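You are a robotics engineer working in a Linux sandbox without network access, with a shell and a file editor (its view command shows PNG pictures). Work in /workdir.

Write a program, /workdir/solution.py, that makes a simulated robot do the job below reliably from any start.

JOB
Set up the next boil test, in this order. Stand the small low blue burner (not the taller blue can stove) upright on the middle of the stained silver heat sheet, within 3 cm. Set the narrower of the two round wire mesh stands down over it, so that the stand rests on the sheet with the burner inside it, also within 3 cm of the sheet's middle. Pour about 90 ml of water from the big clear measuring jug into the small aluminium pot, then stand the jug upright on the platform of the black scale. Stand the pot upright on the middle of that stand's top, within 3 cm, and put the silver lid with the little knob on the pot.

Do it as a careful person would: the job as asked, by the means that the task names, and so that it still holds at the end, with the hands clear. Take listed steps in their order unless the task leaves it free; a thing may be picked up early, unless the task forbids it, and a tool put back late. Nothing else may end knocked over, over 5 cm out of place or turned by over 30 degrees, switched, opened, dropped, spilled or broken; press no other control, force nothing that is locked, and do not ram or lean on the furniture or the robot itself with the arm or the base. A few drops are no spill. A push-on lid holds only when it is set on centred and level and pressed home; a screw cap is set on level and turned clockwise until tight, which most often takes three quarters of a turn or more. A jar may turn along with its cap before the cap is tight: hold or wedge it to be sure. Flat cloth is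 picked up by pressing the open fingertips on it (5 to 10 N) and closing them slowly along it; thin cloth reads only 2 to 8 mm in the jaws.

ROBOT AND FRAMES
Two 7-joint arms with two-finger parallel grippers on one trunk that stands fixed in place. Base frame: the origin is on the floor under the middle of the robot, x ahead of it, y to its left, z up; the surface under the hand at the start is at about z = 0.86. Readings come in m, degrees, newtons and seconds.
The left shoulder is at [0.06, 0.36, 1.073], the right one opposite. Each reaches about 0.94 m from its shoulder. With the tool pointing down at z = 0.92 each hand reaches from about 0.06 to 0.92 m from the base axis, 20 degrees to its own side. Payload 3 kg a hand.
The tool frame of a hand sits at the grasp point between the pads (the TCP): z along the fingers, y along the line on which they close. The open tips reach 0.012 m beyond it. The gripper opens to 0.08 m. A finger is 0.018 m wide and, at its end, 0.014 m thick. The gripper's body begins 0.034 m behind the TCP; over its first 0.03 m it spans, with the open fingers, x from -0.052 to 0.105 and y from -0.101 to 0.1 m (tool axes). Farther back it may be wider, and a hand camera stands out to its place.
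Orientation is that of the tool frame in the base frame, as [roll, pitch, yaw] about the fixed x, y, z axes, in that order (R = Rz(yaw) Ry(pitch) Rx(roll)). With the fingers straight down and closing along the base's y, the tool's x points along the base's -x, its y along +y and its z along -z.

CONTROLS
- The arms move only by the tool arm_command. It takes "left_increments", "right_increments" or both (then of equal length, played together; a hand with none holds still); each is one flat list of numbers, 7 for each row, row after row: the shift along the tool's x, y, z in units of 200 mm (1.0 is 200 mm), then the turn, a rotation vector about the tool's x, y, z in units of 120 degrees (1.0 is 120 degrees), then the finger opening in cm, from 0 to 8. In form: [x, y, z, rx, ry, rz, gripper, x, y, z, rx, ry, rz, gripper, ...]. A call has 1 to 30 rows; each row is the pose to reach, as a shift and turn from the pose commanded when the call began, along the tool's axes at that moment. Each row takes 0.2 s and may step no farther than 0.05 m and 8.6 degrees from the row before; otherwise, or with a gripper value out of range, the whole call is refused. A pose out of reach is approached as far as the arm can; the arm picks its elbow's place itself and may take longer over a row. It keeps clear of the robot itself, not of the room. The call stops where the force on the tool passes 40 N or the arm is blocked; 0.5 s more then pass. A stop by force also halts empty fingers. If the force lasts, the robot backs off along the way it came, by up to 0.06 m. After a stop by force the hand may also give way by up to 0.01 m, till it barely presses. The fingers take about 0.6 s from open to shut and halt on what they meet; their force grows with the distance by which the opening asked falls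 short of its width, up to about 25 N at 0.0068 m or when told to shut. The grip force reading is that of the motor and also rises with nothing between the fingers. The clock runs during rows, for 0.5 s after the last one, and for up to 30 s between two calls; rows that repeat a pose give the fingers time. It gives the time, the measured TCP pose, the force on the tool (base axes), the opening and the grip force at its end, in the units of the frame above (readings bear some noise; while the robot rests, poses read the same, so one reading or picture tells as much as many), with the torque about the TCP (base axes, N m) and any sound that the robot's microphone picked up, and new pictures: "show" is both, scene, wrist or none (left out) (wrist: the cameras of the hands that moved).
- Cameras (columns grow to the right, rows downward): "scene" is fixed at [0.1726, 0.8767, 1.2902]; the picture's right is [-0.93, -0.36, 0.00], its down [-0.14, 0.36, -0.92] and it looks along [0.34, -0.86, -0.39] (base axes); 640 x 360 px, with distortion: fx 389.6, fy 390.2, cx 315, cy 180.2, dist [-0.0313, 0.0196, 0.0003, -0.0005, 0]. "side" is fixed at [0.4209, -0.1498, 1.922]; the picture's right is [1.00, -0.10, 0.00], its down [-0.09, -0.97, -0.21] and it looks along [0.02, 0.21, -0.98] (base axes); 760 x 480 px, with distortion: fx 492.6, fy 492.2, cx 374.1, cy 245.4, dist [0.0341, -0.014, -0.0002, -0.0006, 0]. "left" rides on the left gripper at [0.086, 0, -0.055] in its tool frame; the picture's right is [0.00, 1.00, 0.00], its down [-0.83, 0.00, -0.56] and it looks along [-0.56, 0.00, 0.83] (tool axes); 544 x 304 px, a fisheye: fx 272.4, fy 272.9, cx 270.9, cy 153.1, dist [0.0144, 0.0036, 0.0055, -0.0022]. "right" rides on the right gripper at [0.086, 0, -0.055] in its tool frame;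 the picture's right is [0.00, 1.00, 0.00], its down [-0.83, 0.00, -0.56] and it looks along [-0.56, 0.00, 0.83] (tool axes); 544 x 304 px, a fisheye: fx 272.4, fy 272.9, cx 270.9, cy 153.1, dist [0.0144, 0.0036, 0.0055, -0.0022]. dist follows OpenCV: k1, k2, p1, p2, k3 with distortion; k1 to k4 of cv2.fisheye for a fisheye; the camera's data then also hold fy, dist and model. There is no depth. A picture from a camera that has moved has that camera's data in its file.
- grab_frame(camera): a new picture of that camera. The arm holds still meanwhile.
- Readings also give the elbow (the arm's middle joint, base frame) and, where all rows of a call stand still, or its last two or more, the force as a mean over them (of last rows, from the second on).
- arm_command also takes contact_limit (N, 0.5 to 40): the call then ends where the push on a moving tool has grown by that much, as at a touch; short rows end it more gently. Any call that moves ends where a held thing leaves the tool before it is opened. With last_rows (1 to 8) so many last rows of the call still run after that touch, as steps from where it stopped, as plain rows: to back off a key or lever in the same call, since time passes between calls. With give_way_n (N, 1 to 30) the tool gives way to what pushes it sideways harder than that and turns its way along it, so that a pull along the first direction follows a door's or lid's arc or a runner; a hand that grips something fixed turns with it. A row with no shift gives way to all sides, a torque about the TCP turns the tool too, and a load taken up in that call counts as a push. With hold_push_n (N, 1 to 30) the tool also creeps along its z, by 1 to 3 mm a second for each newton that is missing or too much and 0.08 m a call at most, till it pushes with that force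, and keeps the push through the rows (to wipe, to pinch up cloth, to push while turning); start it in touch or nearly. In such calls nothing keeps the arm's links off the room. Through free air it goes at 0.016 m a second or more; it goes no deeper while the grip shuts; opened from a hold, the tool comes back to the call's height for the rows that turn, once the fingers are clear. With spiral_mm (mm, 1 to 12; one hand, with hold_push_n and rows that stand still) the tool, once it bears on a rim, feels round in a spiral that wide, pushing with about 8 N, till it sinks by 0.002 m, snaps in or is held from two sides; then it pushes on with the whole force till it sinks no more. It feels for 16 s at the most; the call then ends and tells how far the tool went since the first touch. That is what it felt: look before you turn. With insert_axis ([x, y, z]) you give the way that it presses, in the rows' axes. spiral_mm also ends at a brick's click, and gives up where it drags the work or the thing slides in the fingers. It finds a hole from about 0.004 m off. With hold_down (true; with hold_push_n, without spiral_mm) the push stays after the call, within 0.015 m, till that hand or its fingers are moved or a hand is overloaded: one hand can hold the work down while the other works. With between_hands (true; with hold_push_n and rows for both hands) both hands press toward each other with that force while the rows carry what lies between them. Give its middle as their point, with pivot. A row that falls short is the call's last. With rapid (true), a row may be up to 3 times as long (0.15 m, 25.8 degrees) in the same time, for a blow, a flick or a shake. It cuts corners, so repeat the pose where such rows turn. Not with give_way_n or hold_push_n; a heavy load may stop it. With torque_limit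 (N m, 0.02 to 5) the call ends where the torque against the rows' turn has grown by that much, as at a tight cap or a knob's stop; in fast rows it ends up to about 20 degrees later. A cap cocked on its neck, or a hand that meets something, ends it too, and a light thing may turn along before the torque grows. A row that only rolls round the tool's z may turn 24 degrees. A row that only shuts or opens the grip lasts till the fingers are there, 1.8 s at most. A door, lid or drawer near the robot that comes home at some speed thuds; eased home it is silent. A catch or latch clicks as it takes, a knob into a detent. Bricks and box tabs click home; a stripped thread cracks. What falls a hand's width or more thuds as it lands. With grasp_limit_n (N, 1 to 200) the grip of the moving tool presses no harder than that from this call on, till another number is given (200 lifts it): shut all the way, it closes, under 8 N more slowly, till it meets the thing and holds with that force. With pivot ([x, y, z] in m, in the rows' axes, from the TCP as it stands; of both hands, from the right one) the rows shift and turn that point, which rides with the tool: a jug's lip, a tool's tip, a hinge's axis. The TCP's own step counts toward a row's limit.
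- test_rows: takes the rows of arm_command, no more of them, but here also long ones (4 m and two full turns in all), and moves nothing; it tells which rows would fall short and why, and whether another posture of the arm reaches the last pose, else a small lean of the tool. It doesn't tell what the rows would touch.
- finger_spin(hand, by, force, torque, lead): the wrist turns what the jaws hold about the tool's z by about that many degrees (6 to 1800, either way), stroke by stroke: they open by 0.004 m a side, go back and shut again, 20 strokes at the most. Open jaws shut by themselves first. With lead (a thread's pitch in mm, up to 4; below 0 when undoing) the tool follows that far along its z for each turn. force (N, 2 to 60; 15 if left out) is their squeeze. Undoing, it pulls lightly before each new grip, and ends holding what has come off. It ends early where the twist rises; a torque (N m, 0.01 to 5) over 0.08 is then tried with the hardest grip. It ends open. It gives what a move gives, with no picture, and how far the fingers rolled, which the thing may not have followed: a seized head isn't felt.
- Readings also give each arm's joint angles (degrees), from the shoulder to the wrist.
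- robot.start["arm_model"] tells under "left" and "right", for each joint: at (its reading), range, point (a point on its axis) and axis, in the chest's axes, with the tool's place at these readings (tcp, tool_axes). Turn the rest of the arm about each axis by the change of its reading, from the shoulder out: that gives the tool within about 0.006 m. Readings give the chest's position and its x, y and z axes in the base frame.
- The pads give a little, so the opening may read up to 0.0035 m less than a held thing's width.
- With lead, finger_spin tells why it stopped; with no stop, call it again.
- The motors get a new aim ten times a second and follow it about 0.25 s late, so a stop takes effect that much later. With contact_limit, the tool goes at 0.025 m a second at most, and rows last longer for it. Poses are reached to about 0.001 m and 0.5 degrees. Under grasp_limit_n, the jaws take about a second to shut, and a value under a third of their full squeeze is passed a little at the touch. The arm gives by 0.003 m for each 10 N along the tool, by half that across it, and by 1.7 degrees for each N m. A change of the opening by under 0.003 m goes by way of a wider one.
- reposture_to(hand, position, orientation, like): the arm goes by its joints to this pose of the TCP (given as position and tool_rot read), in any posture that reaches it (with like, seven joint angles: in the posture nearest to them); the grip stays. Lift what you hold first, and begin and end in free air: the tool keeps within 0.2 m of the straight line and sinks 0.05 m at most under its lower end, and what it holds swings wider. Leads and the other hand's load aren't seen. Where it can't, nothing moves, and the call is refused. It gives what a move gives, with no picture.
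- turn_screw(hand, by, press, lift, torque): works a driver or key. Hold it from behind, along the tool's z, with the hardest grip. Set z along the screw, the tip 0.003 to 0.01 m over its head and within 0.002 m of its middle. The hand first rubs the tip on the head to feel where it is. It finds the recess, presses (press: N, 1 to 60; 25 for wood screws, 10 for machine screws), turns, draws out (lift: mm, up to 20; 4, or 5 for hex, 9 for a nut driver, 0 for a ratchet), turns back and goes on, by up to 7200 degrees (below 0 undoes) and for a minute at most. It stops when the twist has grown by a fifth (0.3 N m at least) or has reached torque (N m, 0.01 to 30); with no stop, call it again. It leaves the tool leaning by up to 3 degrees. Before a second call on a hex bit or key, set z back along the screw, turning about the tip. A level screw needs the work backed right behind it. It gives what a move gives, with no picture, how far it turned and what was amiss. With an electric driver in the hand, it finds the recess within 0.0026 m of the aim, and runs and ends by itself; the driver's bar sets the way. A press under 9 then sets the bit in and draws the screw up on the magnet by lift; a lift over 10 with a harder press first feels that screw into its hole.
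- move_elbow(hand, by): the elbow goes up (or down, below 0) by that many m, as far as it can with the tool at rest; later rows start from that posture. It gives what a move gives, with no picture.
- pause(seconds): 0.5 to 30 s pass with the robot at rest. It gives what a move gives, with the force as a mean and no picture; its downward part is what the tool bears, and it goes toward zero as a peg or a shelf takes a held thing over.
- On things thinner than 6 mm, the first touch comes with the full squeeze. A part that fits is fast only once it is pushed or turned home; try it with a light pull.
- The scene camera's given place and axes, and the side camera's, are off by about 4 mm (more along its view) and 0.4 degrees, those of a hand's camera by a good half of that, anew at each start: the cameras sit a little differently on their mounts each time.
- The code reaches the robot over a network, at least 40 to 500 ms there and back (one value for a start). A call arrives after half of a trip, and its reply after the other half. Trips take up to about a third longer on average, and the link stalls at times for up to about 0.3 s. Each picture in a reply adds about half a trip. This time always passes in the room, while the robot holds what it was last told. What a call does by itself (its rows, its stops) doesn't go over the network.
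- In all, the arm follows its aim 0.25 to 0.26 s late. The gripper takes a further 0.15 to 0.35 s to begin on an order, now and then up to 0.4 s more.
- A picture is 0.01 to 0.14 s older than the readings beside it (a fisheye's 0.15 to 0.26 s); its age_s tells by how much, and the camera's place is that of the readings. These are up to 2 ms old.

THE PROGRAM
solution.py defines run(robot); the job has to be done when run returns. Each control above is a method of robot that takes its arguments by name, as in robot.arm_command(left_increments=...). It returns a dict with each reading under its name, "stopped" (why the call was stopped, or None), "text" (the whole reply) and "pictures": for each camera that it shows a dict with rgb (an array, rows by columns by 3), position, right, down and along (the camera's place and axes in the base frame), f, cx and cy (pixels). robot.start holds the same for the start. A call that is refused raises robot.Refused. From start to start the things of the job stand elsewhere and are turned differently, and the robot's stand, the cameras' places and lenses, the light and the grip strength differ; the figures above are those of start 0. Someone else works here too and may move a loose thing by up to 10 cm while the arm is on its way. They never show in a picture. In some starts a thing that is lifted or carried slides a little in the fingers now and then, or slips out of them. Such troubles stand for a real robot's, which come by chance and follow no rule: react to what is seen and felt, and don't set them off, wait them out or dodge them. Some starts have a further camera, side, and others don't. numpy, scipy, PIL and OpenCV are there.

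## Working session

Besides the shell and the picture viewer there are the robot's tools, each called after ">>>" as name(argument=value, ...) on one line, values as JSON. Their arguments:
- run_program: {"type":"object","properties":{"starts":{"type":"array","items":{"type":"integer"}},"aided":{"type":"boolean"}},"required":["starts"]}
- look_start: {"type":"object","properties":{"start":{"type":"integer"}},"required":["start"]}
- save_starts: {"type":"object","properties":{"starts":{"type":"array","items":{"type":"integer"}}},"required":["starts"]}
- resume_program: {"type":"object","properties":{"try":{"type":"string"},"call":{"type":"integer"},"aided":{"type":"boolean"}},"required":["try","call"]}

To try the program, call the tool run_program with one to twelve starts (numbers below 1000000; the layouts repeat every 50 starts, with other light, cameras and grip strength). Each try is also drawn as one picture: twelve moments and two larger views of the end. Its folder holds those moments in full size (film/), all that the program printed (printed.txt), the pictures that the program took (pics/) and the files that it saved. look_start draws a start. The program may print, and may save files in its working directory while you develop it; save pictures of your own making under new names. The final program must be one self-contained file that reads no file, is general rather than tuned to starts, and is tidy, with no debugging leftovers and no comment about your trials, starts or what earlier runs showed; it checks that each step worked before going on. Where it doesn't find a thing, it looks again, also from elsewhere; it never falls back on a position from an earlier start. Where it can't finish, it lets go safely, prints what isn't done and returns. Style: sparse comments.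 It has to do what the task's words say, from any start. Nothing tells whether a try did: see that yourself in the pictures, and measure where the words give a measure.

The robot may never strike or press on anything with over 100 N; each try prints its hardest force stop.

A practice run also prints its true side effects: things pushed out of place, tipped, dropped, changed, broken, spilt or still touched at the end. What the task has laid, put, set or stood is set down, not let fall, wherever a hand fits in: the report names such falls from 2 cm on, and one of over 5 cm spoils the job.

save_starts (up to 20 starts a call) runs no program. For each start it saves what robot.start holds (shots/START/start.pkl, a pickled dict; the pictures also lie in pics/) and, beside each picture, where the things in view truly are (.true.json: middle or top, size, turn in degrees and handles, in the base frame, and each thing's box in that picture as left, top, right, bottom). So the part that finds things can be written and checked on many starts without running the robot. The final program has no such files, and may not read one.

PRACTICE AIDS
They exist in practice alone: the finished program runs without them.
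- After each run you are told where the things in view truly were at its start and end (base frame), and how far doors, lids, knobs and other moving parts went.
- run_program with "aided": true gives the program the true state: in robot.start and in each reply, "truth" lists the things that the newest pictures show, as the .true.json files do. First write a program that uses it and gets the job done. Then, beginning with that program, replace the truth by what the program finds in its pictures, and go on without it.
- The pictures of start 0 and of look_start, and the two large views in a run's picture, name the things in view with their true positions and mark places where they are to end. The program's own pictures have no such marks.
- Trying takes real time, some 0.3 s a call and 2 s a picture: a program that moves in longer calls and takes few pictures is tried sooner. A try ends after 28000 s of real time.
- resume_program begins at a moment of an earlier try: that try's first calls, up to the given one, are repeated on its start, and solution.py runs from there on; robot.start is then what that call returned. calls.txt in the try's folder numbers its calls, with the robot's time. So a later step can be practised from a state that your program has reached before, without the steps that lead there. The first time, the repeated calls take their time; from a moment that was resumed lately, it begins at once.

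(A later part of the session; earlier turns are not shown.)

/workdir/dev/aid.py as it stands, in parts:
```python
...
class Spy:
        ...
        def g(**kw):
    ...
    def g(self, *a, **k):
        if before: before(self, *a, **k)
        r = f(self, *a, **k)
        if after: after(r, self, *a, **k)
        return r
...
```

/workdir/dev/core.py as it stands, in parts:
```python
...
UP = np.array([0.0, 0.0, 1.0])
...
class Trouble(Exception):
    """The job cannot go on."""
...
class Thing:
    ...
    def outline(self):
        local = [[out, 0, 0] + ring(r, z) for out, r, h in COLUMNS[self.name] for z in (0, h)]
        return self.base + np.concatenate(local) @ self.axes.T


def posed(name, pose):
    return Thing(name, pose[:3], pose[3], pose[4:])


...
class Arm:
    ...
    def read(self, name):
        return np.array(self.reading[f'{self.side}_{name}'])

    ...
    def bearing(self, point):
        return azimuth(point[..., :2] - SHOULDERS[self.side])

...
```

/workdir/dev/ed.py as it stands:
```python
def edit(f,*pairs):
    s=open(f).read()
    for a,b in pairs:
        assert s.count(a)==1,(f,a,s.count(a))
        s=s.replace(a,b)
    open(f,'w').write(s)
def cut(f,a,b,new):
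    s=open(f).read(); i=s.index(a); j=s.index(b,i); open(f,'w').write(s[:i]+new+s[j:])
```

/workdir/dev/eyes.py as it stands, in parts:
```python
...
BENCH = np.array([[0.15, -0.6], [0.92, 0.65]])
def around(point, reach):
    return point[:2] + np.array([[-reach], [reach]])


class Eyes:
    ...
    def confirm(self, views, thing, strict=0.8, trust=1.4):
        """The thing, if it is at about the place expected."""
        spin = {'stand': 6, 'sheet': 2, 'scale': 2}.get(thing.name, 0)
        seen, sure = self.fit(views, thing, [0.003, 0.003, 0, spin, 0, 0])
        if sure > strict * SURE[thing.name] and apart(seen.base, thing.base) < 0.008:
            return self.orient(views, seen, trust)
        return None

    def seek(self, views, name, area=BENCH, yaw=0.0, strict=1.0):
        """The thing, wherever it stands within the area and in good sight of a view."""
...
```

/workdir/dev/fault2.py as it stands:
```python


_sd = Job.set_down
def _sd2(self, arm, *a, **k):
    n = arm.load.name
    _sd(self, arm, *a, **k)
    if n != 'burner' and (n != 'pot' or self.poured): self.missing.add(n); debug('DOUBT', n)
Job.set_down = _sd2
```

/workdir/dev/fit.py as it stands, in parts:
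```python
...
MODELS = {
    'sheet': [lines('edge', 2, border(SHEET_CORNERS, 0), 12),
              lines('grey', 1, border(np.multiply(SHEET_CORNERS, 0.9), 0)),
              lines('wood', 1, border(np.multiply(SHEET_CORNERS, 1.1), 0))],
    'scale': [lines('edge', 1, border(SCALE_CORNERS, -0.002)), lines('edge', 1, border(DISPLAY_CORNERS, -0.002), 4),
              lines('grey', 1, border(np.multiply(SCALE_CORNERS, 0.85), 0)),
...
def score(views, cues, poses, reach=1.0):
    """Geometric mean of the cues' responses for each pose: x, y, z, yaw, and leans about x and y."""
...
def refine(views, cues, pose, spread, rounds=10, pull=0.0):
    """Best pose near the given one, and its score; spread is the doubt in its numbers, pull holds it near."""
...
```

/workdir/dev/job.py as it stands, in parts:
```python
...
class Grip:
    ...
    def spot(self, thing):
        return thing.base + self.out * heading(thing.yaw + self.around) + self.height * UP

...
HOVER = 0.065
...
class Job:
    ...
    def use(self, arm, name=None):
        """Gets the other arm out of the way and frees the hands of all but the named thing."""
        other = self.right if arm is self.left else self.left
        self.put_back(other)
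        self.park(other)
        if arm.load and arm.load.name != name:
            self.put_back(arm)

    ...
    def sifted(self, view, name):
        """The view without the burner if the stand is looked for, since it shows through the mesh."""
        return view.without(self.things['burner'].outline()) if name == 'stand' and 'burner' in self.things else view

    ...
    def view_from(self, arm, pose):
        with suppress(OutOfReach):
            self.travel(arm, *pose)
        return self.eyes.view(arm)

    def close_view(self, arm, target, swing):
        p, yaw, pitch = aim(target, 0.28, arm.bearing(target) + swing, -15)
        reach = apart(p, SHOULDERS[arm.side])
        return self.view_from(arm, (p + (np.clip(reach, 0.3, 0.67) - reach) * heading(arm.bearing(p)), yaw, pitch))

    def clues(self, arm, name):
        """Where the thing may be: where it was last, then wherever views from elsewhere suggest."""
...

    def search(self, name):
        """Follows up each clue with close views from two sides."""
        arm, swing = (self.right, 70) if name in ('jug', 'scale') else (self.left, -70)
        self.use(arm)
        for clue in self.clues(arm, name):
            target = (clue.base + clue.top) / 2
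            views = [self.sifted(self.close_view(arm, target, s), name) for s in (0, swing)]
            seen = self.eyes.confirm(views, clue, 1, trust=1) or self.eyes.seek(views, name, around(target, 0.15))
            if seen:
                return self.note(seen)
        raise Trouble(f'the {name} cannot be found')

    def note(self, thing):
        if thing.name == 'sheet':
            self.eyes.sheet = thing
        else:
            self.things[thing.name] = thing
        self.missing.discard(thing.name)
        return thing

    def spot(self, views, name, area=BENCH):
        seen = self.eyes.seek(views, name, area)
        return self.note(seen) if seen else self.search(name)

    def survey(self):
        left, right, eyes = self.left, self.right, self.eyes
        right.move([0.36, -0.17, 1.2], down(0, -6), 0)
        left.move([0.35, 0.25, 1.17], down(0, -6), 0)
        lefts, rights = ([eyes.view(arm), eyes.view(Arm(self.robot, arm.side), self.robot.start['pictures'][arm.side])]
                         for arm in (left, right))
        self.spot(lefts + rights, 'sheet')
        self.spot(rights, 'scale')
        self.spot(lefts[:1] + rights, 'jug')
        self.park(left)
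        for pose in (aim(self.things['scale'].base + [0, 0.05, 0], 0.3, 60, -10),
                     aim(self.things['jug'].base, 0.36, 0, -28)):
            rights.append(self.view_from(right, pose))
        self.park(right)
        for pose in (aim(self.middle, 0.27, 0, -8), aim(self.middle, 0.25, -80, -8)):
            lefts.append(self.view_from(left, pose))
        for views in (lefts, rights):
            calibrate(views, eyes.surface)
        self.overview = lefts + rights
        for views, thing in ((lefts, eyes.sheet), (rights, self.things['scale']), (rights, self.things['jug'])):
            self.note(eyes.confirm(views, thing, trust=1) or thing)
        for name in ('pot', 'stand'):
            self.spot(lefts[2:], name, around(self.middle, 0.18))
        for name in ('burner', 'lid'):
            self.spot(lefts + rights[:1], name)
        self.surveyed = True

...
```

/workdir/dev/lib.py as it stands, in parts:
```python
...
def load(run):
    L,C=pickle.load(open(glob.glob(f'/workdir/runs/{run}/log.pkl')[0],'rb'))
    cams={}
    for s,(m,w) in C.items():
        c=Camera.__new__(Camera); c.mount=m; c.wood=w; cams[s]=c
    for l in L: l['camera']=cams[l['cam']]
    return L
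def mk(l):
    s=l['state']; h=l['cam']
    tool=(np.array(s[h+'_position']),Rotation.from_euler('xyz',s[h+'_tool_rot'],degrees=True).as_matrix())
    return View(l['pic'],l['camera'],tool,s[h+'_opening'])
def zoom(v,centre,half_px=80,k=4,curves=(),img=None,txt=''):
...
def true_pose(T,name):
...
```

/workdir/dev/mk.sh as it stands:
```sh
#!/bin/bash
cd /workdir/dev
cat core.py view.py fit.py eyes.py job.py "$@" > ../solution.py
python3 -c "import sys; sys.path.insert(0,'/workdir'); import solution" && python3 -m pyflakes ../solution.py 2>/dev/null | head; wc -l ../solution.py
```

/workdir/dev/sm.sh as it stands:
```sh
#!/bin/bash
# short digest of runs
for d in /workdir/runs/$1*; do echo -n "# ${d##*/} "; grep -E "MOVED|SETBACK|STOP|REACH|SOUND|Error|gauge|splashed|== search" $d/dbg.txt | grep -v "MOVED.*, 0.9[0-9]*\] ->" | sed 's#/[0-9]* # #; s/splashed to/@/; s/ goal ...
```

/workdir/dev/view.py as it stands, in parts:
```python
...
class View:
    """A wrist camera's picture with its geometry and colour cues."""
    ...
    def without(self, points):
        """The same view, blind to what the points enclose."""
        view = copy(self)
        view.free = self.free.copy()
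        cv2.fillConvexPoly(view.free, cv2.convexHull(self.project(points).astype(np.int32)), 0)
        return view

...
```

```bash
cd /workdir/dev; cat > s1.py <<'E'
from lib import *
rows=[]
for run in ('030_start82','030_start129','030_start80','030_start85'):
    L=load(run)
    i=[i for i,e in enumerate(L) if 'close_view' in e['tag']][0]
    row=[]
    for j in (i-1,i,i+1):
        v=mk(L[j]); p=true_pose(L[j]['truth'],'stand'); b=posed('burner',true_pose(L[j]['truth'],'burner'))
        w=v.without(b.outline())
        p2,s=refine([w],MODELS['stand'],p,[0.001,0.001,0,3,0,0])
        print(run,j,round(s,2),[round(float(score([w],[c],p2[None],1.4)[0]),2) for c in MODELS['stand']],[round(float(score([v],[c],p2[None],1.4)[0]),2) for c in MODELS['stand']])
        row.append(zoom(v,p[:3]+0.018*UP,70 if j<i else 45,300/(140 if j<i else 90))[:298,:298])
    rows.append(np.vstack(row))
cv2.imwrite('/workdir/dev/s1.png',np.hstack(rows))
E
python3 s1.py
```

```text
030_start82 25 0.49 [0.32, 0.27, 0.38, 0.46, 0.8, 0.72, 0.86, 0.81] [0.22, 0.28, 0.3, 0.37, 0.86, 0.8, 0.76, 0.79]
030_start82 26 0.23 [0.1, 0.19, 0.13, 0.1, 0.62, 0.75, 0.39, 0.58] [0.1, 0.17, 0.13, 0.09, 0.61, 0.78, 0.32, 0.6]
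030_start82 27 0.31 [0.17, 0.24, 0.25, 0.15, 0.77, 0.59, 0.58, 0.53] [0.15, 0.2, 0.19, 0.18, 0.81, 0.68, 0.57, 0.57]
030_start129 24 0.49 [0.3, 0.26, 0.44, 0.44, 0.86, 0.75, 0.79, 0.83] [0.21, 0.24, 0.36, 0.34, 0.91, 0.8, 0.66, 0.74]
030_start129 25 0.32 [0.17, 0.29, 0.18, 0.14, 0.9, 0.85, 0.61, 0.52] [0.16, 0.25, 0.18, 0.12, 0.92, 0.88, 0.46, 0.48]
030_start129 26 0.27 [0.17, 0.21, 0.14, 0.09, 0.92, 0.61, 0.49, 0.55] [0.2, 0.18, 0.11, 0.09, 0.95, 0.72, 0.5, 0.62]
030_start80 24 0.58 [0.4, 0.36, 0.51, 0.56, 0.85, 0.77, 0.86, 0.86] [0.27, 0.35, 0.42, 0.42, 0.92, 0.82, 0.8, 0.76]
030_start80 25 0.4 [0.21, 0.29, 0.29, 0.28, 0.96, 0.92, 0.42, 0.68] [0.19, 0.27, 0.24, 0.24, 0.96, 0.94, 0.4, 0.62]
030_start80 26 0.36 [0.24, 0.21, 0.26, 0.18, 0.94, 0.8, 0.66, 0.53] [0.27, 0.21, 0.25, 0.21, 0.96, 0.84, 0.64, 0.52]
030_start85 24 0.52 [0.28, 0.32, 0.46, 0.52, 0.89, 0.74, 0.81, 0.82] [0.18, 0.3, 0.42, 0.4, 0.94, 0.81, 0.73, 0.74]
030_start85 25 0.33 [0.21, 0.21, 0.18, 0.17, 0.91, 0.86, 0.54, 0.7] [0.2, 0.2, 0.17, 0.14, 0.94, 0.89, 0.44, 0.7]
030_start85 26 0.34 [0.21, 0.19, 0.2, 0.23, 0.94, 0.79, 0.61, 0.56] [0.23, 0.21, 0.21, 0.19, 0.96, 0.82, 0.58, 0.52]
```

View /workdir/dev/s1.png

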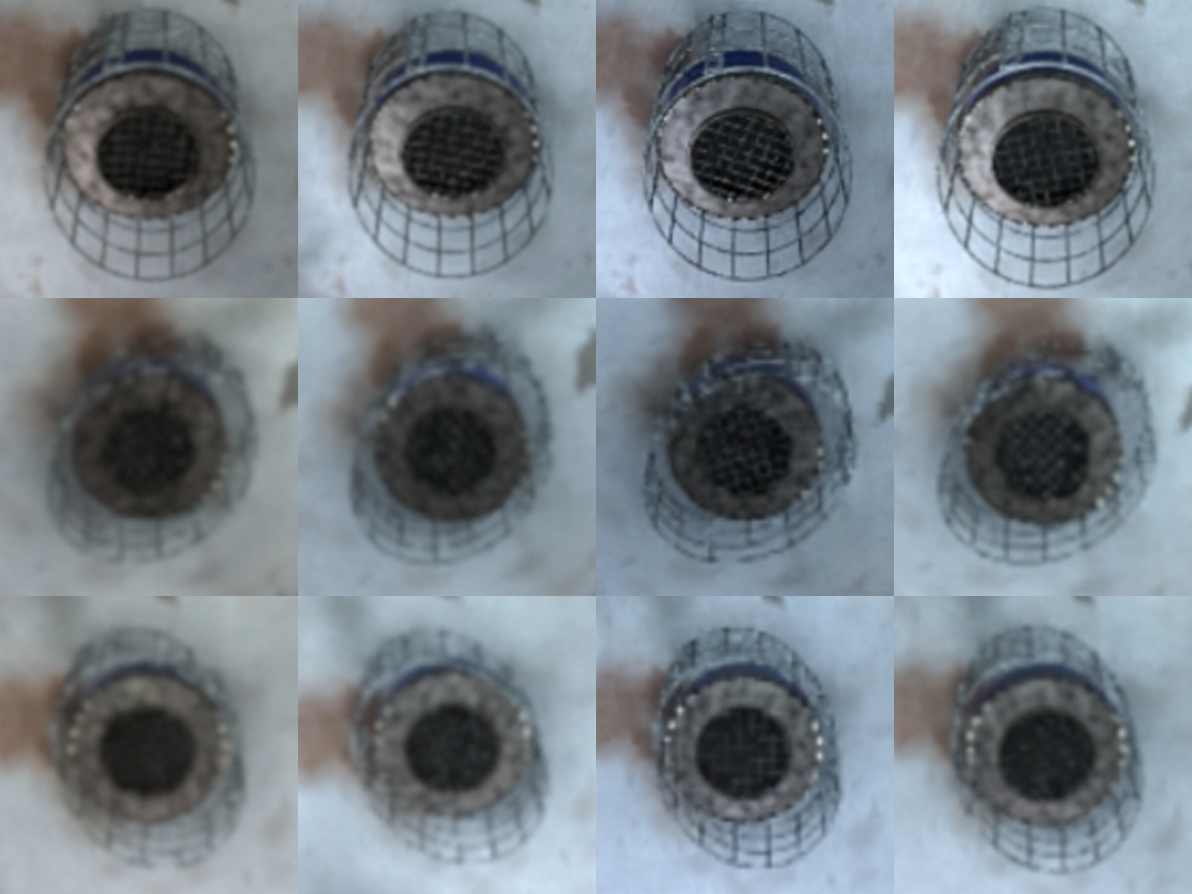

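```bash
cd /workdir/dev; cat > m2.py <<'E'
import glob,re,collections,numpy as np,sys
D=collections.defaultdict(list)
for f in sorted(sum((glob.glob(f'/workdir/runs/{r}*/dbg.txt') for r in sys.argv[1:]),[])):
    L=open(f).read().split('\n')
    n=[i for i,l in enumerate(L) if ' == ' in l and 'survey' not in l][0]
    for i,l in enumerate(L[:n]):
        m=re.search(r'seek (\w+)',l)
        if m:
            m2=re.search(r'fit (\w+) (\S+) shift',L[i+1])
            if m2: D[m[1]].append((float(m2[2]),f.split('/')[-2]))
for k,v in D.items():
    v.sort(); print(k,len(v),v[:5],np.median([x[0] for x in v]))
E
python3 m2.py 026 027 028 029 030
```

```text
sheet 32 [(0.82, '027_start59'), (0.85, '028_start68'), (0.85, '028_start77'), (0.85, '030_start85'), (0.86, '026_start30')] 0.87
scale 32 [(0.86, '026_start72'), (0.86, '027_start59'), (0.86, '030_start129'), (0.87, '026_start56'), (0.87, '027_start76')] 0.88
jug 32 [(0.53, '028_start75'), (0.55, '029_start83'), (0.56, '028_start77'), (0.57, '028_start68'), (0.58, '027_start58')] 0.63
pot 32 [(0.65, '029_start82'), (0.65, '030_start82'), (0.67, '029_start129'), (0.68, '027_start58'), (0.68, '030_start129')] 0.7
stand 32 [(0.47, '029_start82'), (0.49, '030_start82'), (0.51, '029_start129'), (0.51, '030_start129'), (0.53, '028_start61')] 0.59
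burner 32 [(0.73, '027_start76'), (0.74, '026_start30'), (0.77, '026_start72'), (0.77, '029_start80'), (0.78, '027_start58')] 0.8
lid 32 [(0.71, '028_start67'), (0.72, '028_start63'), (0.73, '028_start79'), (0.74, '026_start56'), (0.74, '027_start51')] 0.775
```

```bash
cd /workdir/dev; python3 - <<'E'
from ed import *
cut('job.py', "    def search(self, name):", "    def note(self, thing):", '''    def search(self, name):
        """Follows up each clue with close views from two sides, and the last known place also from right above."""
        arm, swing = (self.right, 70) if name in ('jug', 'scale') else (self.left, -70)
        self.use(arm)
        for clue in self.clues(arm, name):
            target = (clue.base + clue.top) / 2
            views = [self.close_view(arm, target, s) for s in (0, swing)]
            seen = self.eyes.confirm(views, clue, 1, trust=1) or self.eyes.seek(views, name, around(target, 0.15))
            if not seen and clue is self.things.get(name):
                view = self.view_from(arm, (clue.top + HOVER * UP, arm.bearing(target) + swing / 2, 0))
                seen = self.eyes.confirm([self.sifted(view, name)], clue, 0.9)
            if seen:
                return self.note(seen)
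        raise Trouble(f'the {name} cannot be found')

''')
cut('job.py', "    def spot(self, views, name, area=BENCH):", "    def survey(self):", '''    def spot(self, views, name, area=BENCH):
        """Finds a thing in the views; a doubtful find only tells the search where to begin."""
        sure = self.eyes.seek(views, name, area)
        seen = sure or self.eyes.seek(views, name, area, strict=0.8)
        if seen:
            self.note(seen)
        if not sure:
            self.search(name)

''')
E
cat > fault3.py <<'E'


_vi = View.__init__
def _vi2(self, picture, *a):
    _vi(self, dict(picture, rgb=cv2.GaussianBlur(picture['rgb'], (0, 0), 0.65)), *a)
View.__init__ = _vi2
E
awk 'length>120' job.py; ./mk.sh aid.py fault2.py
```

```text
1360 ../solution.py
```

>>> run_program(starts=[82,85,86], aided=true)

```text
start 82: the program ran to its end; ended at 703 s after 256 calls; force stops 0; side effects: none; picture: runs/031_start82/film.png
truly, at the start (base frame, m): small blue burner middle [0.337, 0.158, 0.871], turned 80.0 degrees; aluminium heat sheet middle [0.694, 0.179, 0.861], turned -90.0 degrees; small mesh pot stand middle [0.739, 0.218, 0.88], turned -62.0 degrees; water jug middle [0.403, 0.027, 0.932], turned -171.0 degrees; aluminium pot middle [0.711, 0.113, 0.891], turned -90.0 degrees; scale platform top [0.512, -0.27, 0.878], turned -90.0 degrees; small mesh pot stand top top [0.739, 0.218, 0.898], turned -90.0 degrees; aluminium pot lid middle [0.451, 0.46, 0.87], turned 103.0 degrees; square mesh trivet middle [0.695, 0.445, 0.861], turned -82.0 degrees; scale power button middle [0.432, -0.227, 0.876], slid to -0.0 (shut 0.0, open 0.002); green fuel cap middle [0.875, 0.535, 0.984], turned -75.0 degrees; lighter trigger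 middle [0.617, 0.64, 0.881], slid to -0.0 (shut 0.0, open 0.003); black digital scale middle [0.49, -0.27, 0.869], turned -90.0 degrees; small measuring cup middle [0.795, 0.455, 0.88], turned -70.0 degrees; green long lighter middle [0.619, 0.613, 0.87], turned -86.0 degrees; scale tare button middle [0.432, -0.313, 0.876], slid to -0.0 (shut 0.0, open 0.002)
truly, at the end (base frame, m): small blue burner middle [0.686, 0.177, 0.873], turned 110.0 degrees; aluminium heat sheet middle [0.694, 0.179, 0.861], turned -90.0 degrees; small mesh pot stand middle [0.686, 0.176, 0.88], turned -63.0 degrees; water jug middle [0.506, -0.256, 0.95], turned 106.0 degrees; aluminium pot middle [0.692, 0.172, 0.928], turned -137.0 degrees; scale platform top [0.512, -0.27, 0.878], turned -90.0 degrees; small mesh pot stand top top [0.686, 0.176, 0.898], turned -91.0 degrees; aluminium pot lid middle [0.688, 0.176, 0.966], turned 102.0 degrees; scale tare button middle [0.432, -0.313, 0.876], slid to -0.0 (shut 0.0, open 0.002); scale power button middle [0.432, -0.227, 0.876], slid to -0.0 (shut 0.0, open 0.002); black digital scale middle [0.49, -0.27, 0.869], turned -90.0 degrees; teaspoon middle [0.605, -0.35, 0.867], turned -87.0 degrees; sponge middle [0.64, -0.515, 0.876]; lighter trigger middle [0.617, 0.64, 0.881], slid to -0.0 (shut 0.0, open 0.003); enamel mug middle [0.7, -0.32, 0.9], turned -120.0 degrees; square mesh trivet middle [0.695, 0.445, 0.861], turned -82.0 degrees
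truly, parts that move: scale power button slides from 0 (shut) to 2 (open) mm: -0 at the start, -0 to -0 on the way, -0 at the end; lighter trigger slides from 0 (shut) to 3 (open) mm: -0 at the start, -0 to -0 on the way, -0 at the end; scale tare button slides from 0 (shut) to 2 (open) mm: -0 at the start, -0 to -0 on the way, -0 at the end; kit bin lid turns from 0 (shut) to 110 (open) degrees: -0 at the start, -0 to -0 on the way, -0 at the end; stopwatch start button slides from 0 (shut) to 2 (open) mm: -0 at the start, -0 to -0 on the way, -0 at the end; stopwatch reset button slides from 0 (shut) to 2 (open) mm: -0 at the start, -0 to -0 on the way, -0 at the end
Trying again: the pot is not where it was
The boil test is set up.
Water poured, by weight: 97 ml
703/1384 end water 97.3 setbacks ['the pot is not where it was ']

start 85: the program ran to its end; ended at 755 s after 253 calls; force stops 0; side effects: none; picture: runs/031_start85/film.png
truly, at the start (base frame, m): small blue burner middle [0.421, 0.154, 0.871], turned -93.0 degrees; aluminium heat sheet middle [0.744, 0.23, 0.861], turned -90.0 degrees; small mesh pot stand middle [0.789, 0.268, 0.88], turned -62.0 degrees; water jug middle [0.534, 0.075, 0.932], turned 98.0 degrees; aluminium pot middle [0.761, 0.163, 0.891], turned -90.0 degrees; scale platform top [0.562, -0.22, 0.878], turned -90.0 degrees; small mesh pot stand top top [0.789, 0.268, 0.898], turned -90.0 degrees; aluminium pot lid middle [0.399, 0.239, 0.87], turned 160.0 degrees; scale power button middle [0.482, -0.177, 0.876], slid to -0.0 (shut 0.0, open 0.002); black digital scale middle [0.54, -0.22, 0.869], turned -90.0 degrees; scale tare button middle [0.482, -0.263, 0.876], slid to -0.0 (shut 0.0,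 open 0.002); enamel mug middle [0.75, -0.27, 0.9], turned -120.0 degrees; white bottle cap middle [0.79, -0.145, 0.867], turned -90.0 degrees; teaspoon middle [0.655, -0.3, 0.867], turned -87.0 degrees
truly, at the end (base frame, m): small blue burner middle [0.735, 0.228, 0.873], turned -98.0 degrees; aluminium heat sheet middle [0.744, 0.23, 0.861], turned -90.0 degrees; small mesh pot stand middle [0.735, 0.231, 0.88], turned -62.0 degrees; water jug middle [0.564, -0.204, 0.95], turned 81.0 degrees; aluminium pot middle [0.74, 0.23, 0.928], turned -90.0 degrees; scale platform top [0.562, -0.22, 0.878], turned -90.0 degrees; small mesh pot stand top top [0.735, 0.231, 0.898], turned -90.0 degrees; aluminium pot lid middle [0.735, 0.23, 0.966], turned 159.0 degrees; scale tare button middle [0.482, -0.263, 0.876], slid to -0.0 (shut 0.0, open 0.002); scale power button middle [0.482, -0.177, 0.876], slid to -0.0 (shut 0.0, open 0.002); black digital scale middle [0.54, -0.22, 0.869], turned -90.0 degrees; teaspoon middle [0.655, -0.3, 0.867], turned -87.0 degrees; sponge middle [0.69, -0.465, 0.876]
truly, parts that move: scale power button slides from 0 (shut) to 2 (open) mm: -0 at the start, -0 to -0 on the way, -0 at the end; scale tare button slides from 0 (shut) to 2 (open) mm: -0 at the start, -0 to -0 on the way, -0 at the end; kit bin lid turns from 0 (shut) to 110 (open) degrees: -0 at the start, -0 to -0 on the way, -0 at the end; thermometer power button slides from 0 (shut) to 2 (open) mm: -0 at the start, -0 to -0 on the way, -0 at the end; thermometer unit button slides from 0 (shut) to 2 (open) mm: -0 at the start, -0 to -0 on the way, -0 at the end
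Trying again: the burner has moved
The boil test is set up.
Water poured, by weight: 89 ml
755/1443 end water 89.2 setbacks ['the burner has moved ']

start 86: the program ran to its end; ended at 674 s after 257 calls; force stops 0; side effects: none; picture: runs/031_start86/film.png
truly, at the start (base frame, m): small blue burner middle [0.477, 0.281, 0.871], turned 49.0 degrees; aluminium heat sheet middle [0.694, 0.129, 0.861], turned -90.0 degrees; small mesh pot stand middle [0.739, 0.168, 0.88], turned -62.0 degrees; water jug middle [0.394, -0.03, 0.932], turned -152.0 degrees; aluminium pot middle [0.711, 0.063, 0.891], turned -90.0 degrees; scale platform top [0.512, -0.32, 0.878], turned -90.0 degrees; small mesh pot stand top top [0.739, 0.168, 0.898], turned -90.0 degrees; aluminium pot lid middle [0.461, 0.136, 0.87], turned -84.0 degrees; scale power button middle [0.432, -0.277, 0.876], slid to -0.0 (shut 0.0, open 0.002); black digital scale middle [0.49, -0.32, 0.869], turned -90.0 degrees; scale tare button middle [0.432, -0.363, 0.876], slid to -0.0 (shut 0.0, open 0.002); square mesh trivet middle [0.695, 0.395, 0.861], turned -82.0 degrees; white bottle cap middle [0.74, -0.245, 0.867], turned -90.0 degrees; enamel mug middle [0.7, -0.37, 0.9], turned -120.0 degrees; thermometer probe middle [0.856, 0.022, 0.981], turned -90.0 degrees
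truly, at the end (base frame, m): small blue burner middle [0.686, 0.133, 0.873], turned 45.0 degrees; aluminium heat sheet middle [0.694, 0.129, 0.861], turned -90.0 degrees; small mesh pot stand middle [0.683, 0.139, 0.88], turned -64.0 degrees; water jug middle [0.512, -0.306, 0.95], turned 92.0 degrees; aluminium pot middle [0.69, 0.129, 0.928], turned -88.0 degrees; scale platform top [0.512, -0.32, 0.878], turned -90.0 degrees; small mesh pot stand top top [0.683, 0.139, 0.898], turned -92.0 degrees; aluminium pot lid middle [0.685, 0.129, 0.966], turned -89.0 degrees; scale tare button middle [0.432, -0.363, 0.876], slid to -0.0 (shut 0.0, open 0.002); scale power button middle [0.432, -0.277, 0.876], slid to -0.0 (shut 0.0, open 0.002); black digital scale middle [0.49, -0.32, 0.869], turned -90.0 degrees; teaspoon middle [0.605, -0.4, 0.867], turned -87.0 degrees; lighter trigger middle [0.617, 0.59, 0.881], slid to -0.0 (shut 0.0, open 0.003); sponge middle [0.64, -0.565, 0.876]; green long lighter middle [0.619, 0.563, 0.87], turned -86.0 degrees; enamel mug middle [0.7, -0.37, 0.9], turned -120.0 degrees
truly, parts that move: scale power button slides from 0 (shut) to 2 (open) mm: -0 at the start, -0 to -0 on the way, -0 at the end; scale tare button slides from 0 (shut) to 2 (open) mm: -0 at the start, -0 to -0 on the way, -0 at the end; lighter trigger slides from 0 (shut) to 3 (open) mm: -0 at the start, -0 to -0 on the way, -0 at the end; kit bin lid turns from 0 (shut) to 110 (open) degrees: -0 at the start, -0 to -0 on the way, -0 at the end
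Trying again: the pot has moved
The boil test is set up.
Water poured, by weight: 87 ml
674/1359 end water 87.3 setbacks ['the pot has moved ']
```

```bash
cd /workdir/dev; for d in ../runs/031*; do echo "# $d"; awk '/DOUBT/{p=1} /== (place|pour)/{p=0} p' $d/dbg.txt | grep -v " pic " | sed 's#/[0-9]* # #; s/shift \[[^]]*\]//' | cut -c1-60 | grep -v DOUBT | head -24 | tr '\n' ';'; echo; done; ./mk.sh aid.py fault3.py
```

```text
# ../runs/031_start82
245 == search stand;255   fit stand 0.27  err [-0.  -3.9  0.3] -17d tilt 0 ;255   seek stand;255   fit stand 0.30  err [152.  -60.9  -1.7] 9d tilt 0 ;266   fit stand 0.44  err [-0.7 -1.2  0.3] 10d tilt 0 ;570 == search jug;579   fit jug 0.56  err [-0.4 -0.   0.3] 0d tilt 0 ;624 == search pot;632   fit pot 0.66  err [-0.8 -0.   0.3] -9d tilt 0 ;690 == search lid;698   fit lid 0.68  err [-0.1  0.3  0.5] tilt 2 ;703 end water 97.3 setbacks ['the pot is not where it was '];
# ../runs/031_start85
260 == search stand;271   fit stand 0.36  err [-1.5 -0.1  0.3] 8d tilt 0 ;271   seek stand;271   fit stand 0.32  err [151.9 -60.9  -1.7] 32d tilt 0 ;284   fit stand 0.51  err [-0.8  0.3  0.3] 4d tilt 0 ;605 == search jug;614   fit jug 0.58  err [-1.6  1.   0.3] -0d tilt 0 ;672 == search pot;682   fit pot 0.72  err [-0.5 -1.   0.3] 2d tilt 0 ;682   orient pot 37->32 err [-0.5 -1.   0.3] -3d tilt 0;740 == search lid;750   fit lid 0.67  err [-0.4  0.6  0.5] tilt 3 ;755 end water 89.2 setbacks ['the burner has moved '];
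# ../runs/031_start86
221 == search stand;229   fit stand 0.30  err [-0.5 -0.7  0.3] 5d tilt 0 ;229   seek stand;229   fit stand 0.30  err [152.7 -59.6  -1.7] 8d tilt 0 ;239   fit stand 0.48  err [ 0.6 -0.1  0.3] -1d tilt 0 ;542 == search jug;551   fit jug 0.57  err [-0.8 -1.1  0.3] -1d tilt 0 ;600 == search pot;608   fit pot 0.73  err [-0.4 -1.4  0.3] -4d tilt 0 ;662 == search lid;670   fit lid 0.67  err [-0.3  0.8  0.5] tilt 2 ;674 end water 87.3 setbacks ['the pot has moved '];
1358 ../solution.py
```

>>> run_program(starts=[82,129,75], aided=true)

```text
start 82: the program ran to its end; ended at 717 s after 240 calls; force stops 0; side effects: none; picture: runs/032_start82/film.png
truly, at the start (base frame, m): small blue burner middle [0.337, 0.158, 0.871], turned 80.0 degrees; aluminium heat sheet middle [0.694, 0.179, 0.861], turned -90.0 degrees; small mesh pot stand middle [0.739, 0.218, 0.88], turned -62.0 degrees; water jug middle [0.403, 0.027, 0.932], turned -171.0 degrees; aluminium pot middle [0.711, 0.113, 0.891], turned -90.0 degrees; scale platform top [0.512, -0.27, 0.878], turned -90.0 degrees; small mesh pot stand top top [0.739, 0.218, 0.898], turned -90.0 degrees; aluminium pot lid middle [0.451, 0.46, 0.87], turned 103.0 degrees; square mesh trivet middle [0.695, 0.445, 0.861], turned -82.0 degrees; scale power button middle [0.432, -0.227, 0.876], slid to -0.0 (shut 0.0, open 0.002); green fuel cap middle [0.875, 0.535, 0.984], turned -75.0 degrees; lighter trigger middle [0.617, 0.64, 0.881], slid to -0.0 (shut 0.0, open 0.003); black digital scale middle [0.49, -0.27, 0.869], turned -90.0 degrees; small measuring cup middle [0.795, 0.455, 0.88], turned -70.0 degrees; green long lighter middle [0.619, 0.613, 0.87], turned -86.0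 degrees; scale tare button middle [0.432, -0.313, 0.876], slid to -0.0 (shut 0.0, open 0.002)
truly, at the end (base frame, m): small blue burner middle [0.684, 0.178, 0.873], turned 110.0 degrees; aluminium heat sheet middle [0.694, 0.179, 0.861], turned -90.0 degrees; small mesh pot stand middle [0.684, 0.179, 0.88], turned -63.0 degrees; water jug middle [0.511, -0.256, 0.95], turned 86.0 degrees; aluminium pot middle [0.689, 0.18, 0.928], turned -84.0 degrees; scale platform top [0.512, -0.27, 0.878], turned -90.0 degrees; small mesh pot stand top top [0.684, 0.179, 0.898], turned -91.0 degrees; aluminium pot lid middle [0.683, 0.179, 0.966], turned 102.0 degrees; scale tare button middle [0.432, -0.313, 0.876], slid to -0.0 (shut 0.0, open 0.002); scale power button middle [0.432, -0.227, 0.876], slid to -0.0 (shut 0.0, open 0.002); black digital scale middle [0.49, -0.27, 0.869], turned -90.0 degrees; teaspoon middle [0.605, -0.35, 0.867], turned -87.0 degrees; sponge middle [0.64, -0.515, 0.876]; lighter trigger middle [0.617, 0.64, 0.881], slid to -0.0 (shut 0.0, open 0.003); enamel mug middle [0.7, -0.32, 0.9], turned -120.0 degrees
truly, parts that move: scale power button slides from 0 (shut) to 2 (open) mm: -0 at the start, -0 to -0 on the way, -0 at the end; lighter trigger slides from 0 (shut) to 3 (open) mm: -0 at the start, -0 to -0 on the way, -0 at the end; scale tare button slides from 0 (shut) to 2 (open) mm: -0 at the start, -0 to -0 on the way, -0 at the end; kit bin lid turns from 0 (shut) to 110 (open) degrees: -0 at the start, -0 to -0 on the way, -0 at the end; stopwatch start button slides from 0 (shut) to 2 (open) mm: -0 at the start, -0 to -0 on the way, -0 at the end; stopwatch reset button slides from 0 (shut) to 2 (open) mm: -0 at the start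, -0 to -0 on the way, -0 at the end
Trying again: the pot has moved
The boil test is set up.
Water poured, by weight: 101 ml
717/1372 end water 101.3 setbacks ['the pot has moved ']

start 129: the program ran to its end; ended at 603 s after 219 calls; force stops 0; side effects: none; picture: runs/032_start129/film.png
truly, at the start (base frame, m): small blue burner middle [0.419, 0.117, 0.871], turned 15.0 degrees; aluminium heat sheet middle [0.694, 0.079, 0.861], turned -90.0 degrees; small mesh pot stand middle [0.739, 0.118, 0.88], turned -62.0 degrees; water jug middle [0.39, -0.154, 0.932], turned -30.0 degrees; aluminium pot middle [0.711, 0.013, 0.891], turned -90.0 degrees; scale platform top [0.512, -0.37, 0.878], turned -90.0 degrees; small mesh pot stand top top [0.739, 0.118, 0.898], turned -90.0 degrees; aluminium pot lid middle [0.362, 0.276, 0.87], turned -55.0 degrees; square mesh trivet middle [0.695, 0.345, 0.861], turned -82.0 degrees; enamel mug middle [0.7, -0.42, 0.9], turned -120.0 degrees; white bottle cap middle [0.74, -0.295, 0.867], turned -90.0 degrees; black digital scale middle [0.49, -0.37, 0.869], turned -90.0 degrees; scale power button middle [0.432, -0.327, 0.876], slid to -0.0 (shut 0.0, open 0.002); small measuring cup middle [0.795, 0.355, 0.88], turned -70.0 degrees; kit bin lid middle [0.938, -0.175, 1.023], turned to -0.0 degrees (shut 0.0, open 110.0); teaspoon middle [0.605, -0.45, 0.867], turned -87.0 degrees
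truly, at the end (base frame, m): small blue burner middle [0.689, 0.078, 0.873], turned 15.0 degrees; aluminium heat sheet middle [0.694, 0.079, 0.861], turned -90.0 degrees; small mesh pot stand middle [0.687, 0.078, 0.88], turned -63.0 degrees; water jug middle [0.505, -0.357, 0.95], turned 114.0 degrees; aluminium pot middle [0.692, 0.078, 0.928], turned -90.0 degrees; scale platform top [0.512, -0.37, 0.878], turned -90.0 degrees; small mesh pot stand top top [0.687, 0.078, 0.898], turned -91.0 degrees; aluminium pot lid middle [0.687, 0.077, 0.966], turned -56.0 degrees; scale tare button middle [0.432, -0.413, 0.876], slid to -0.0 (shut 0.0, open 0.002); scale power button middle [0.432, -0.327, 0.876], slid to -0.0 (shut 0.0, open 0.002); black digital scale middle [0.49, -0.37, 0.869], turned -90.0 degrees; teaspoon middle [0.605, -0.45, 0.867], turned -87.0 degrees; lighter trigger middle [0.617, 0.54, 0.881], slid to -0.0 (shut 0.0, open 0.003); green long lighter middle [0.619, 0.513, 0.87], turned -86.0 degrees; enamel mug middle [0.7, -0.42, 0.9], turned -120.0 degrees; sponge middle [0.64, -0.615, 0.876]
truly, parts that move: scale power button slides from 0 (shut) to 2 (open) mm: -0 at the start, -0 to -0 on the way, -0 at the end; kit bin lid turns from 0 (shut) to 110 (open) degrees: -0 at the start, -0 to -0 on the way, -0 at the end; lighter trigger slides from 0 (shut) to 3 (open) mm: -0 at the start, -0 to -0 on the way, -0 at the end; scale tare button slides from 0 (shut) to 2 (open) mm: -0 at the start, -0 to -0 on the way, -0 at the end; thermometer power button slides from 0 (shut) to 2 (open) mm: -0 at the start, -0 to -0 on the way, -0 at the end; thermometer unit button slides from 0 (shut) to 2 (open) mm: -0 at the start, -0 to -0 on the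 way, -0 at the end
The boil test is set up.
Water poured, by weight: 88 ml
603/1130 end water 88.0 setbacks []

start 75: the program ran to its end; ended at 633 s after 213 calls; force stops 0; side effects: none; picture: runs/032_start75/film.png
truly, at the start (base frame, m): small blue burner middle [0.53, 0.115, 0.871], turned -112.0 degrees; aluminium heat sheet middle [0.744, 0.229, 0.861], turned -90.0 degrees; small mesh pot stand middle [0.789, 0.268, 0.88], turned -62.0 degrees; water jug middle [0.562, -0.062, 0.932], turned -166.0 degrees; aluminium pot middle [0.761, 0.163, 0.891], turned -90.0 degrees; scale platform top [0.562, -0.22, 0.878], turned -90.0 degrees; small mesh pot stand top top [0.789, 0.268, 0.898], turned -90.0 degrees; aluminium pot lid middle [0.476, 0.362, 0.87], turned -37.0 degrees; black digital scale middle [0.54, -0.22, 0.869], turned -90.0 degrees; scale power button middle [0.482, -0.177, 0.876], slid to -0.0 (shut 0.0, open 0.002); enamel mug middle [0.75, -0.27, 0.9], turned -120.0 degrees; white bottle cap middle [0.79, -0.145, 0.867], turned -90.0 degrees; scale tare button middle [0.482, -0.263, 0.876], slid to -0.0 (shut 0.0, open 0.002); teaspoon middle [0.655, -0.3, 0.867], turned -87.0 degrees; thermometer probe middle [0.906, 0.122, 0.981], turned -90.0 degrees; kit bin lid middle [0.988, -0.025, 1.023], turned to -0.0 degrees (shut 0.0, open 110.0)
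truly, at the end (base frame, m): small blue burner middle [0.734, 0.227, 0.873], turned -97.0 degrees; aluminium heat sheet middle [0.744, 0.229, 0.861], turned -90.0 degrees; small mesh pot stand middle [0.734, 0.224, 0.88], turned -63.0 degrees; water jug middle [0.557, -0.208, 0.95], turned 111.0 degrees; aluminium pot middle [0.74, 0.227, 0.928], turned -90.0 degrees; small mesh pot stand top top [0.734, 0.224, 0.898], turned -91.0 degrees; aluminium pot lid middle [0.734, 0.226, 0.966], turned -37.0 degrees; scale tare button middle [0.482, -0.263, 0.876], slid to -0.0 (shut 0.0, open 0.002); scale power button middle [0.482, -0.177, 0.876], slid to -0.0 (shut 0.0, open 0.002); black digital scale middle [0.54, -0.22, 0.869], turned -90.0 degrees; teaspoon middle [0.655, -0.3, 0.867], turned -87.0 degrees; sponge middle [0.69, -0.465, 0.876]
truly, parts that move: scale power button slides from 0 (shut) to 2 (open) mm: -0 at the start, -0 to -0 on the way, -0 at the end; scale tare button slides from 0 (shut) to 2 (open) mm: -0 at the start, -0 to -0 on the way, -0 at the end; kit bin lid turns from 0 (shut) to 110 (open) degrees: -0 at the start, -0 to -0 on the way, -0 at the end; thermometer power button slides from 0 (shut) to 2 (open) mm: -0 at the start, -0 to -0 on the way, -0 at the end; thermometer unit button slides from 0 (shut) to 2 (open) mm: -0 at the start, -0 to -0 on the way, -0 at the end; lighter trigger slides from 0 (shut) to 3 (open) mm: -0 at the start, -0 to -0 on the way, -0 at the end
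The boil test is set up.
Water poured, by weight: 89 ml
633/1141 end water 89.2 setbacks []
```

```bash
cd /workdir/dev; ./sm.sh 032 100; python3 m2.py 032
```

```text
# 032_start129 321 0.0;338 @ 62.94;399 36.0;409 @ 65.67;470 88.0; lid err [0.5 1.1 0.5] tilt 3 
# 032_start75 342 0.0;362 @ 63.2;424 52.0;433 @ 65.01;495 89.2;629    MOVED small mesh pot stand [0.733, 0.227, 0.88] -> [0.734, 0.224, 0.88] -63.0 0; lid err [1.1 0.6 0.5] tilt 2 
# 032_start82 52 == search stand;98    MOVED aluminium pot [0.711, 0.113, 0.891] -> [0.647, 0.144, 0.891] -85.0 0;98 SETBACK the pot has moved ;366 0.0;384 @ 62.77;445 33.0;455 @ 65.56;516 83.4;526 @ 66.15;587 101.3; lid err [-1.2  0.2  0.5] tilt 3 
sheet 3 [(0.85, '032_start82'), (0.86, '032_start129'), (0.86, '032_start75')] 0.86
scale 3 [(0.86, '032_start129'), (0.87, '032_start75'), (0.88, '032_start82')] 0.87
jug 3 [(0.52, '032_start75'), (0.62, '032_start82'), (0.63, '032_start129')] 0.62
pot 3 [(0.64, '032_start82'), (0.66, '032_start129'), (0.68, '032_start75')] 0.66
stand 4 [(0.42, '032_start82'), (0.42, '032_start82'), (0.46, '032_start129'), (0.54, '032_start75')] 0.44
burner 2 [(0.77, '032_start75'), (0.82, '032_start129')] 0.7949999999999999
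lid 2 [(0.72, '032_start129'), (0.74, '032_start75')] 0.73
```

```bash
cd /workdir/dev; sed -n '/== place_lid/,$p' ../runs/031_start86/dbg.txt | cut -c1-220 | grep -v " pic "; python3 - <<'E'
import glob,re,numpy as np
rows=[]
for f in sorted(sum((glob.glob(f'/workdir/runs/{r}*/dbg.txt') for r in ('024','025','026','027','028','031','032')),[])):
    s=open(f).read()
    sp=re.findall(r'splashed to (\S+) goal (\S+)',s); g=re.findall(r'gauge (\S+)',s)
    if len(sp)>=2 and len(g)==len(sp)+1:
        t=np.array(sp,float); w=np.array(g[1:],float)
        rows.append((f.split('/')[-2],t,w))
over=np.concatenate([t[:,0]-t[:,1] for _,t,w in rows]); print('overshoot',np.round(np.percentile(over,[0,10,50,90,100]),2))
sl=np.array([(w[1]-w[0])/(t[1,0]-t[0,0]) for _,t,w in rows]); print('slope',np.round(np.percentile(sl,[0,10,50,90,100]),1))
fin=np.array([w[-1] for _,t,w in rows]); print(len(fin),fin.mean(),fin.std(),np.sort(fin))
for n,t,w in rows:
    if len(w)>2 or abs(w[-1]-90)>4: print(n,t.tolist(),w)
E
```

```text
608/1242 == place_lid
617/1255   fit lid 0.81 shift [ 0.3 -0.5  0. ] err [ 1.  -0.5  0.5] tilt 0 
622/1262   fit lid 0.80 shift [0.2 0.  0. ] err [ 1.2 -0.4  0.5] tilt 0 
631/1272 fingers 0 0.0147 None
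634/1278   fit lid 0.71 shift [-0.   0.9 -0.1] err [ 0.9 -0.5  0.4] tilt 0 
634/1278   fit lid 0.64 shift [ 0.4  0.5 10.2] err [ 1.4 -0.8 -0.2] tilt 0 
634/1278   fit lid 0.40 shift [ 5.9  0.1 14.1] err [ 6.8 -1.3 -7.4] tilt 0 
634/1279   fit lid 0.72 shift [0.  0.1 0.3] err [ 1.  -0.4  0.8] tilt 0 [-1.7  0.6]
641/1293   fit lid 0.52 shift [-0.2  0.7 -1. ] err [ 0.9 -0.7 -0.3] tilt 10 
641/1293   fit lid 0.47 shift [ 3.4 -0.4  4.3] err [ 4.4 -1.7 -6.1] tilt 10 
641/1293   fit lid 0.43 shift [ 5.7 -3.1  9.5] err [  6.7  -4.5 -11.9] tilt 10 
641/1293   fit lid 0.66 shift [1.1 2.  0.3] err [ 2.   1.3 -0. ] tilt 10 [ 9.4 -4.2]
641/1293   fit pot 0.68 shift [0.6 0.5 0. ] err [ 0.2 -0.8  0.3] -3d tilt 0 
641/1293 set_down lid [685.1 127.8 956. ] -30
645/1301   fit lid 0.59 shift [-0.6 -0.2  0.3] err [ 0.7 -0.7  0.2] tilt 1 
645/1302   fit lid 0.50 shift [0.1 2.8 1.9] err [ 1.3  2.3 -9.2] tilt 1 
645/1302   fit lid 0.48 shift [ 4.2 -1.   4.3] err [  5.4  -1.5 -17.8] tilt 1 
645/1302   fit lid 0.59 shift [0. 0. 0.] err [ 0.7 -0.7  0.2] tilt 1 [0.2 0.2]
657/1330 PUSH 2 [0.6854, 0.1294, 0.9798] [-1.1, -0.9, 2.5] [([0.683, 0.139, 0.88], 0), ([0.69, 0.129, 0.927], 0), ([0.685, 0.129, 0.966], 4)]
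659/1334 fingers 0.04 0.0404 None
662/1340   fit lid 0.67 shift [0.5 1.8 0. ] err [0.6 0.6 0.5] tilt 2 
662/1340 DOUBT lid
662/1340 == search lid
670/1354   fit lid 0.67 shift [-0.8  0.2  0. ] err [-0.3  0.8  0.5] tilt 2 
674/1359 end water 87.3 setbacks ['the pot has moved ']
overshoot [-0.22 -0.14  0.03  0.25  0.34]
slope [16.1 17.9 19.1 20.3 21.6]
47 90.17234042553193 3.3074835923852577 [ 85.1  85.3  85.8  86.3  86.6  86.8  86.8  87.   87.   87.   87.3  87.3
  87.7  87.8  88.   88.   88.   88.2  88.2  89.2  89.2  89.5  89.7  90.
  90.4  90.4  90.6  90.9  91.1  91.4  91.4  91.7  91.7  92.1  92.1  92.3
  92.4  92.6  92.6  92.8  92.8  93.3  93.8  94.5  96.8  97.3 101.3]
024_start33 [[62.77, 62.92], [65.2, 65.32]] [40.4 85.8]
025_start73 [[63.06, 62.92], [64.99, 65.21]] [48.1 85.3]
025_start74 [[62.79, 62.92], [65.76, 65.47]] [37.7 96.8]
026_start30 [[62.87, 62.92], [65.06, 64.92]] [49.9 85.1]
026_start56 [[62.95, 62.92], [64.84, 64.81]] [53.7 94.5]
028_start69 [[62.9, 62.92], [65.2, 65.34], [65.45, 65.53]] [42.3 83.6 92.8]
031_start82 [[62.88, 62.92], [65.58, 65.41]] [40.8 97.3]
032_start82 [[62.77, 62.92], [65.56, 65.69], [66.15, 65.9]] [ 33.   83.4 101.3]
```

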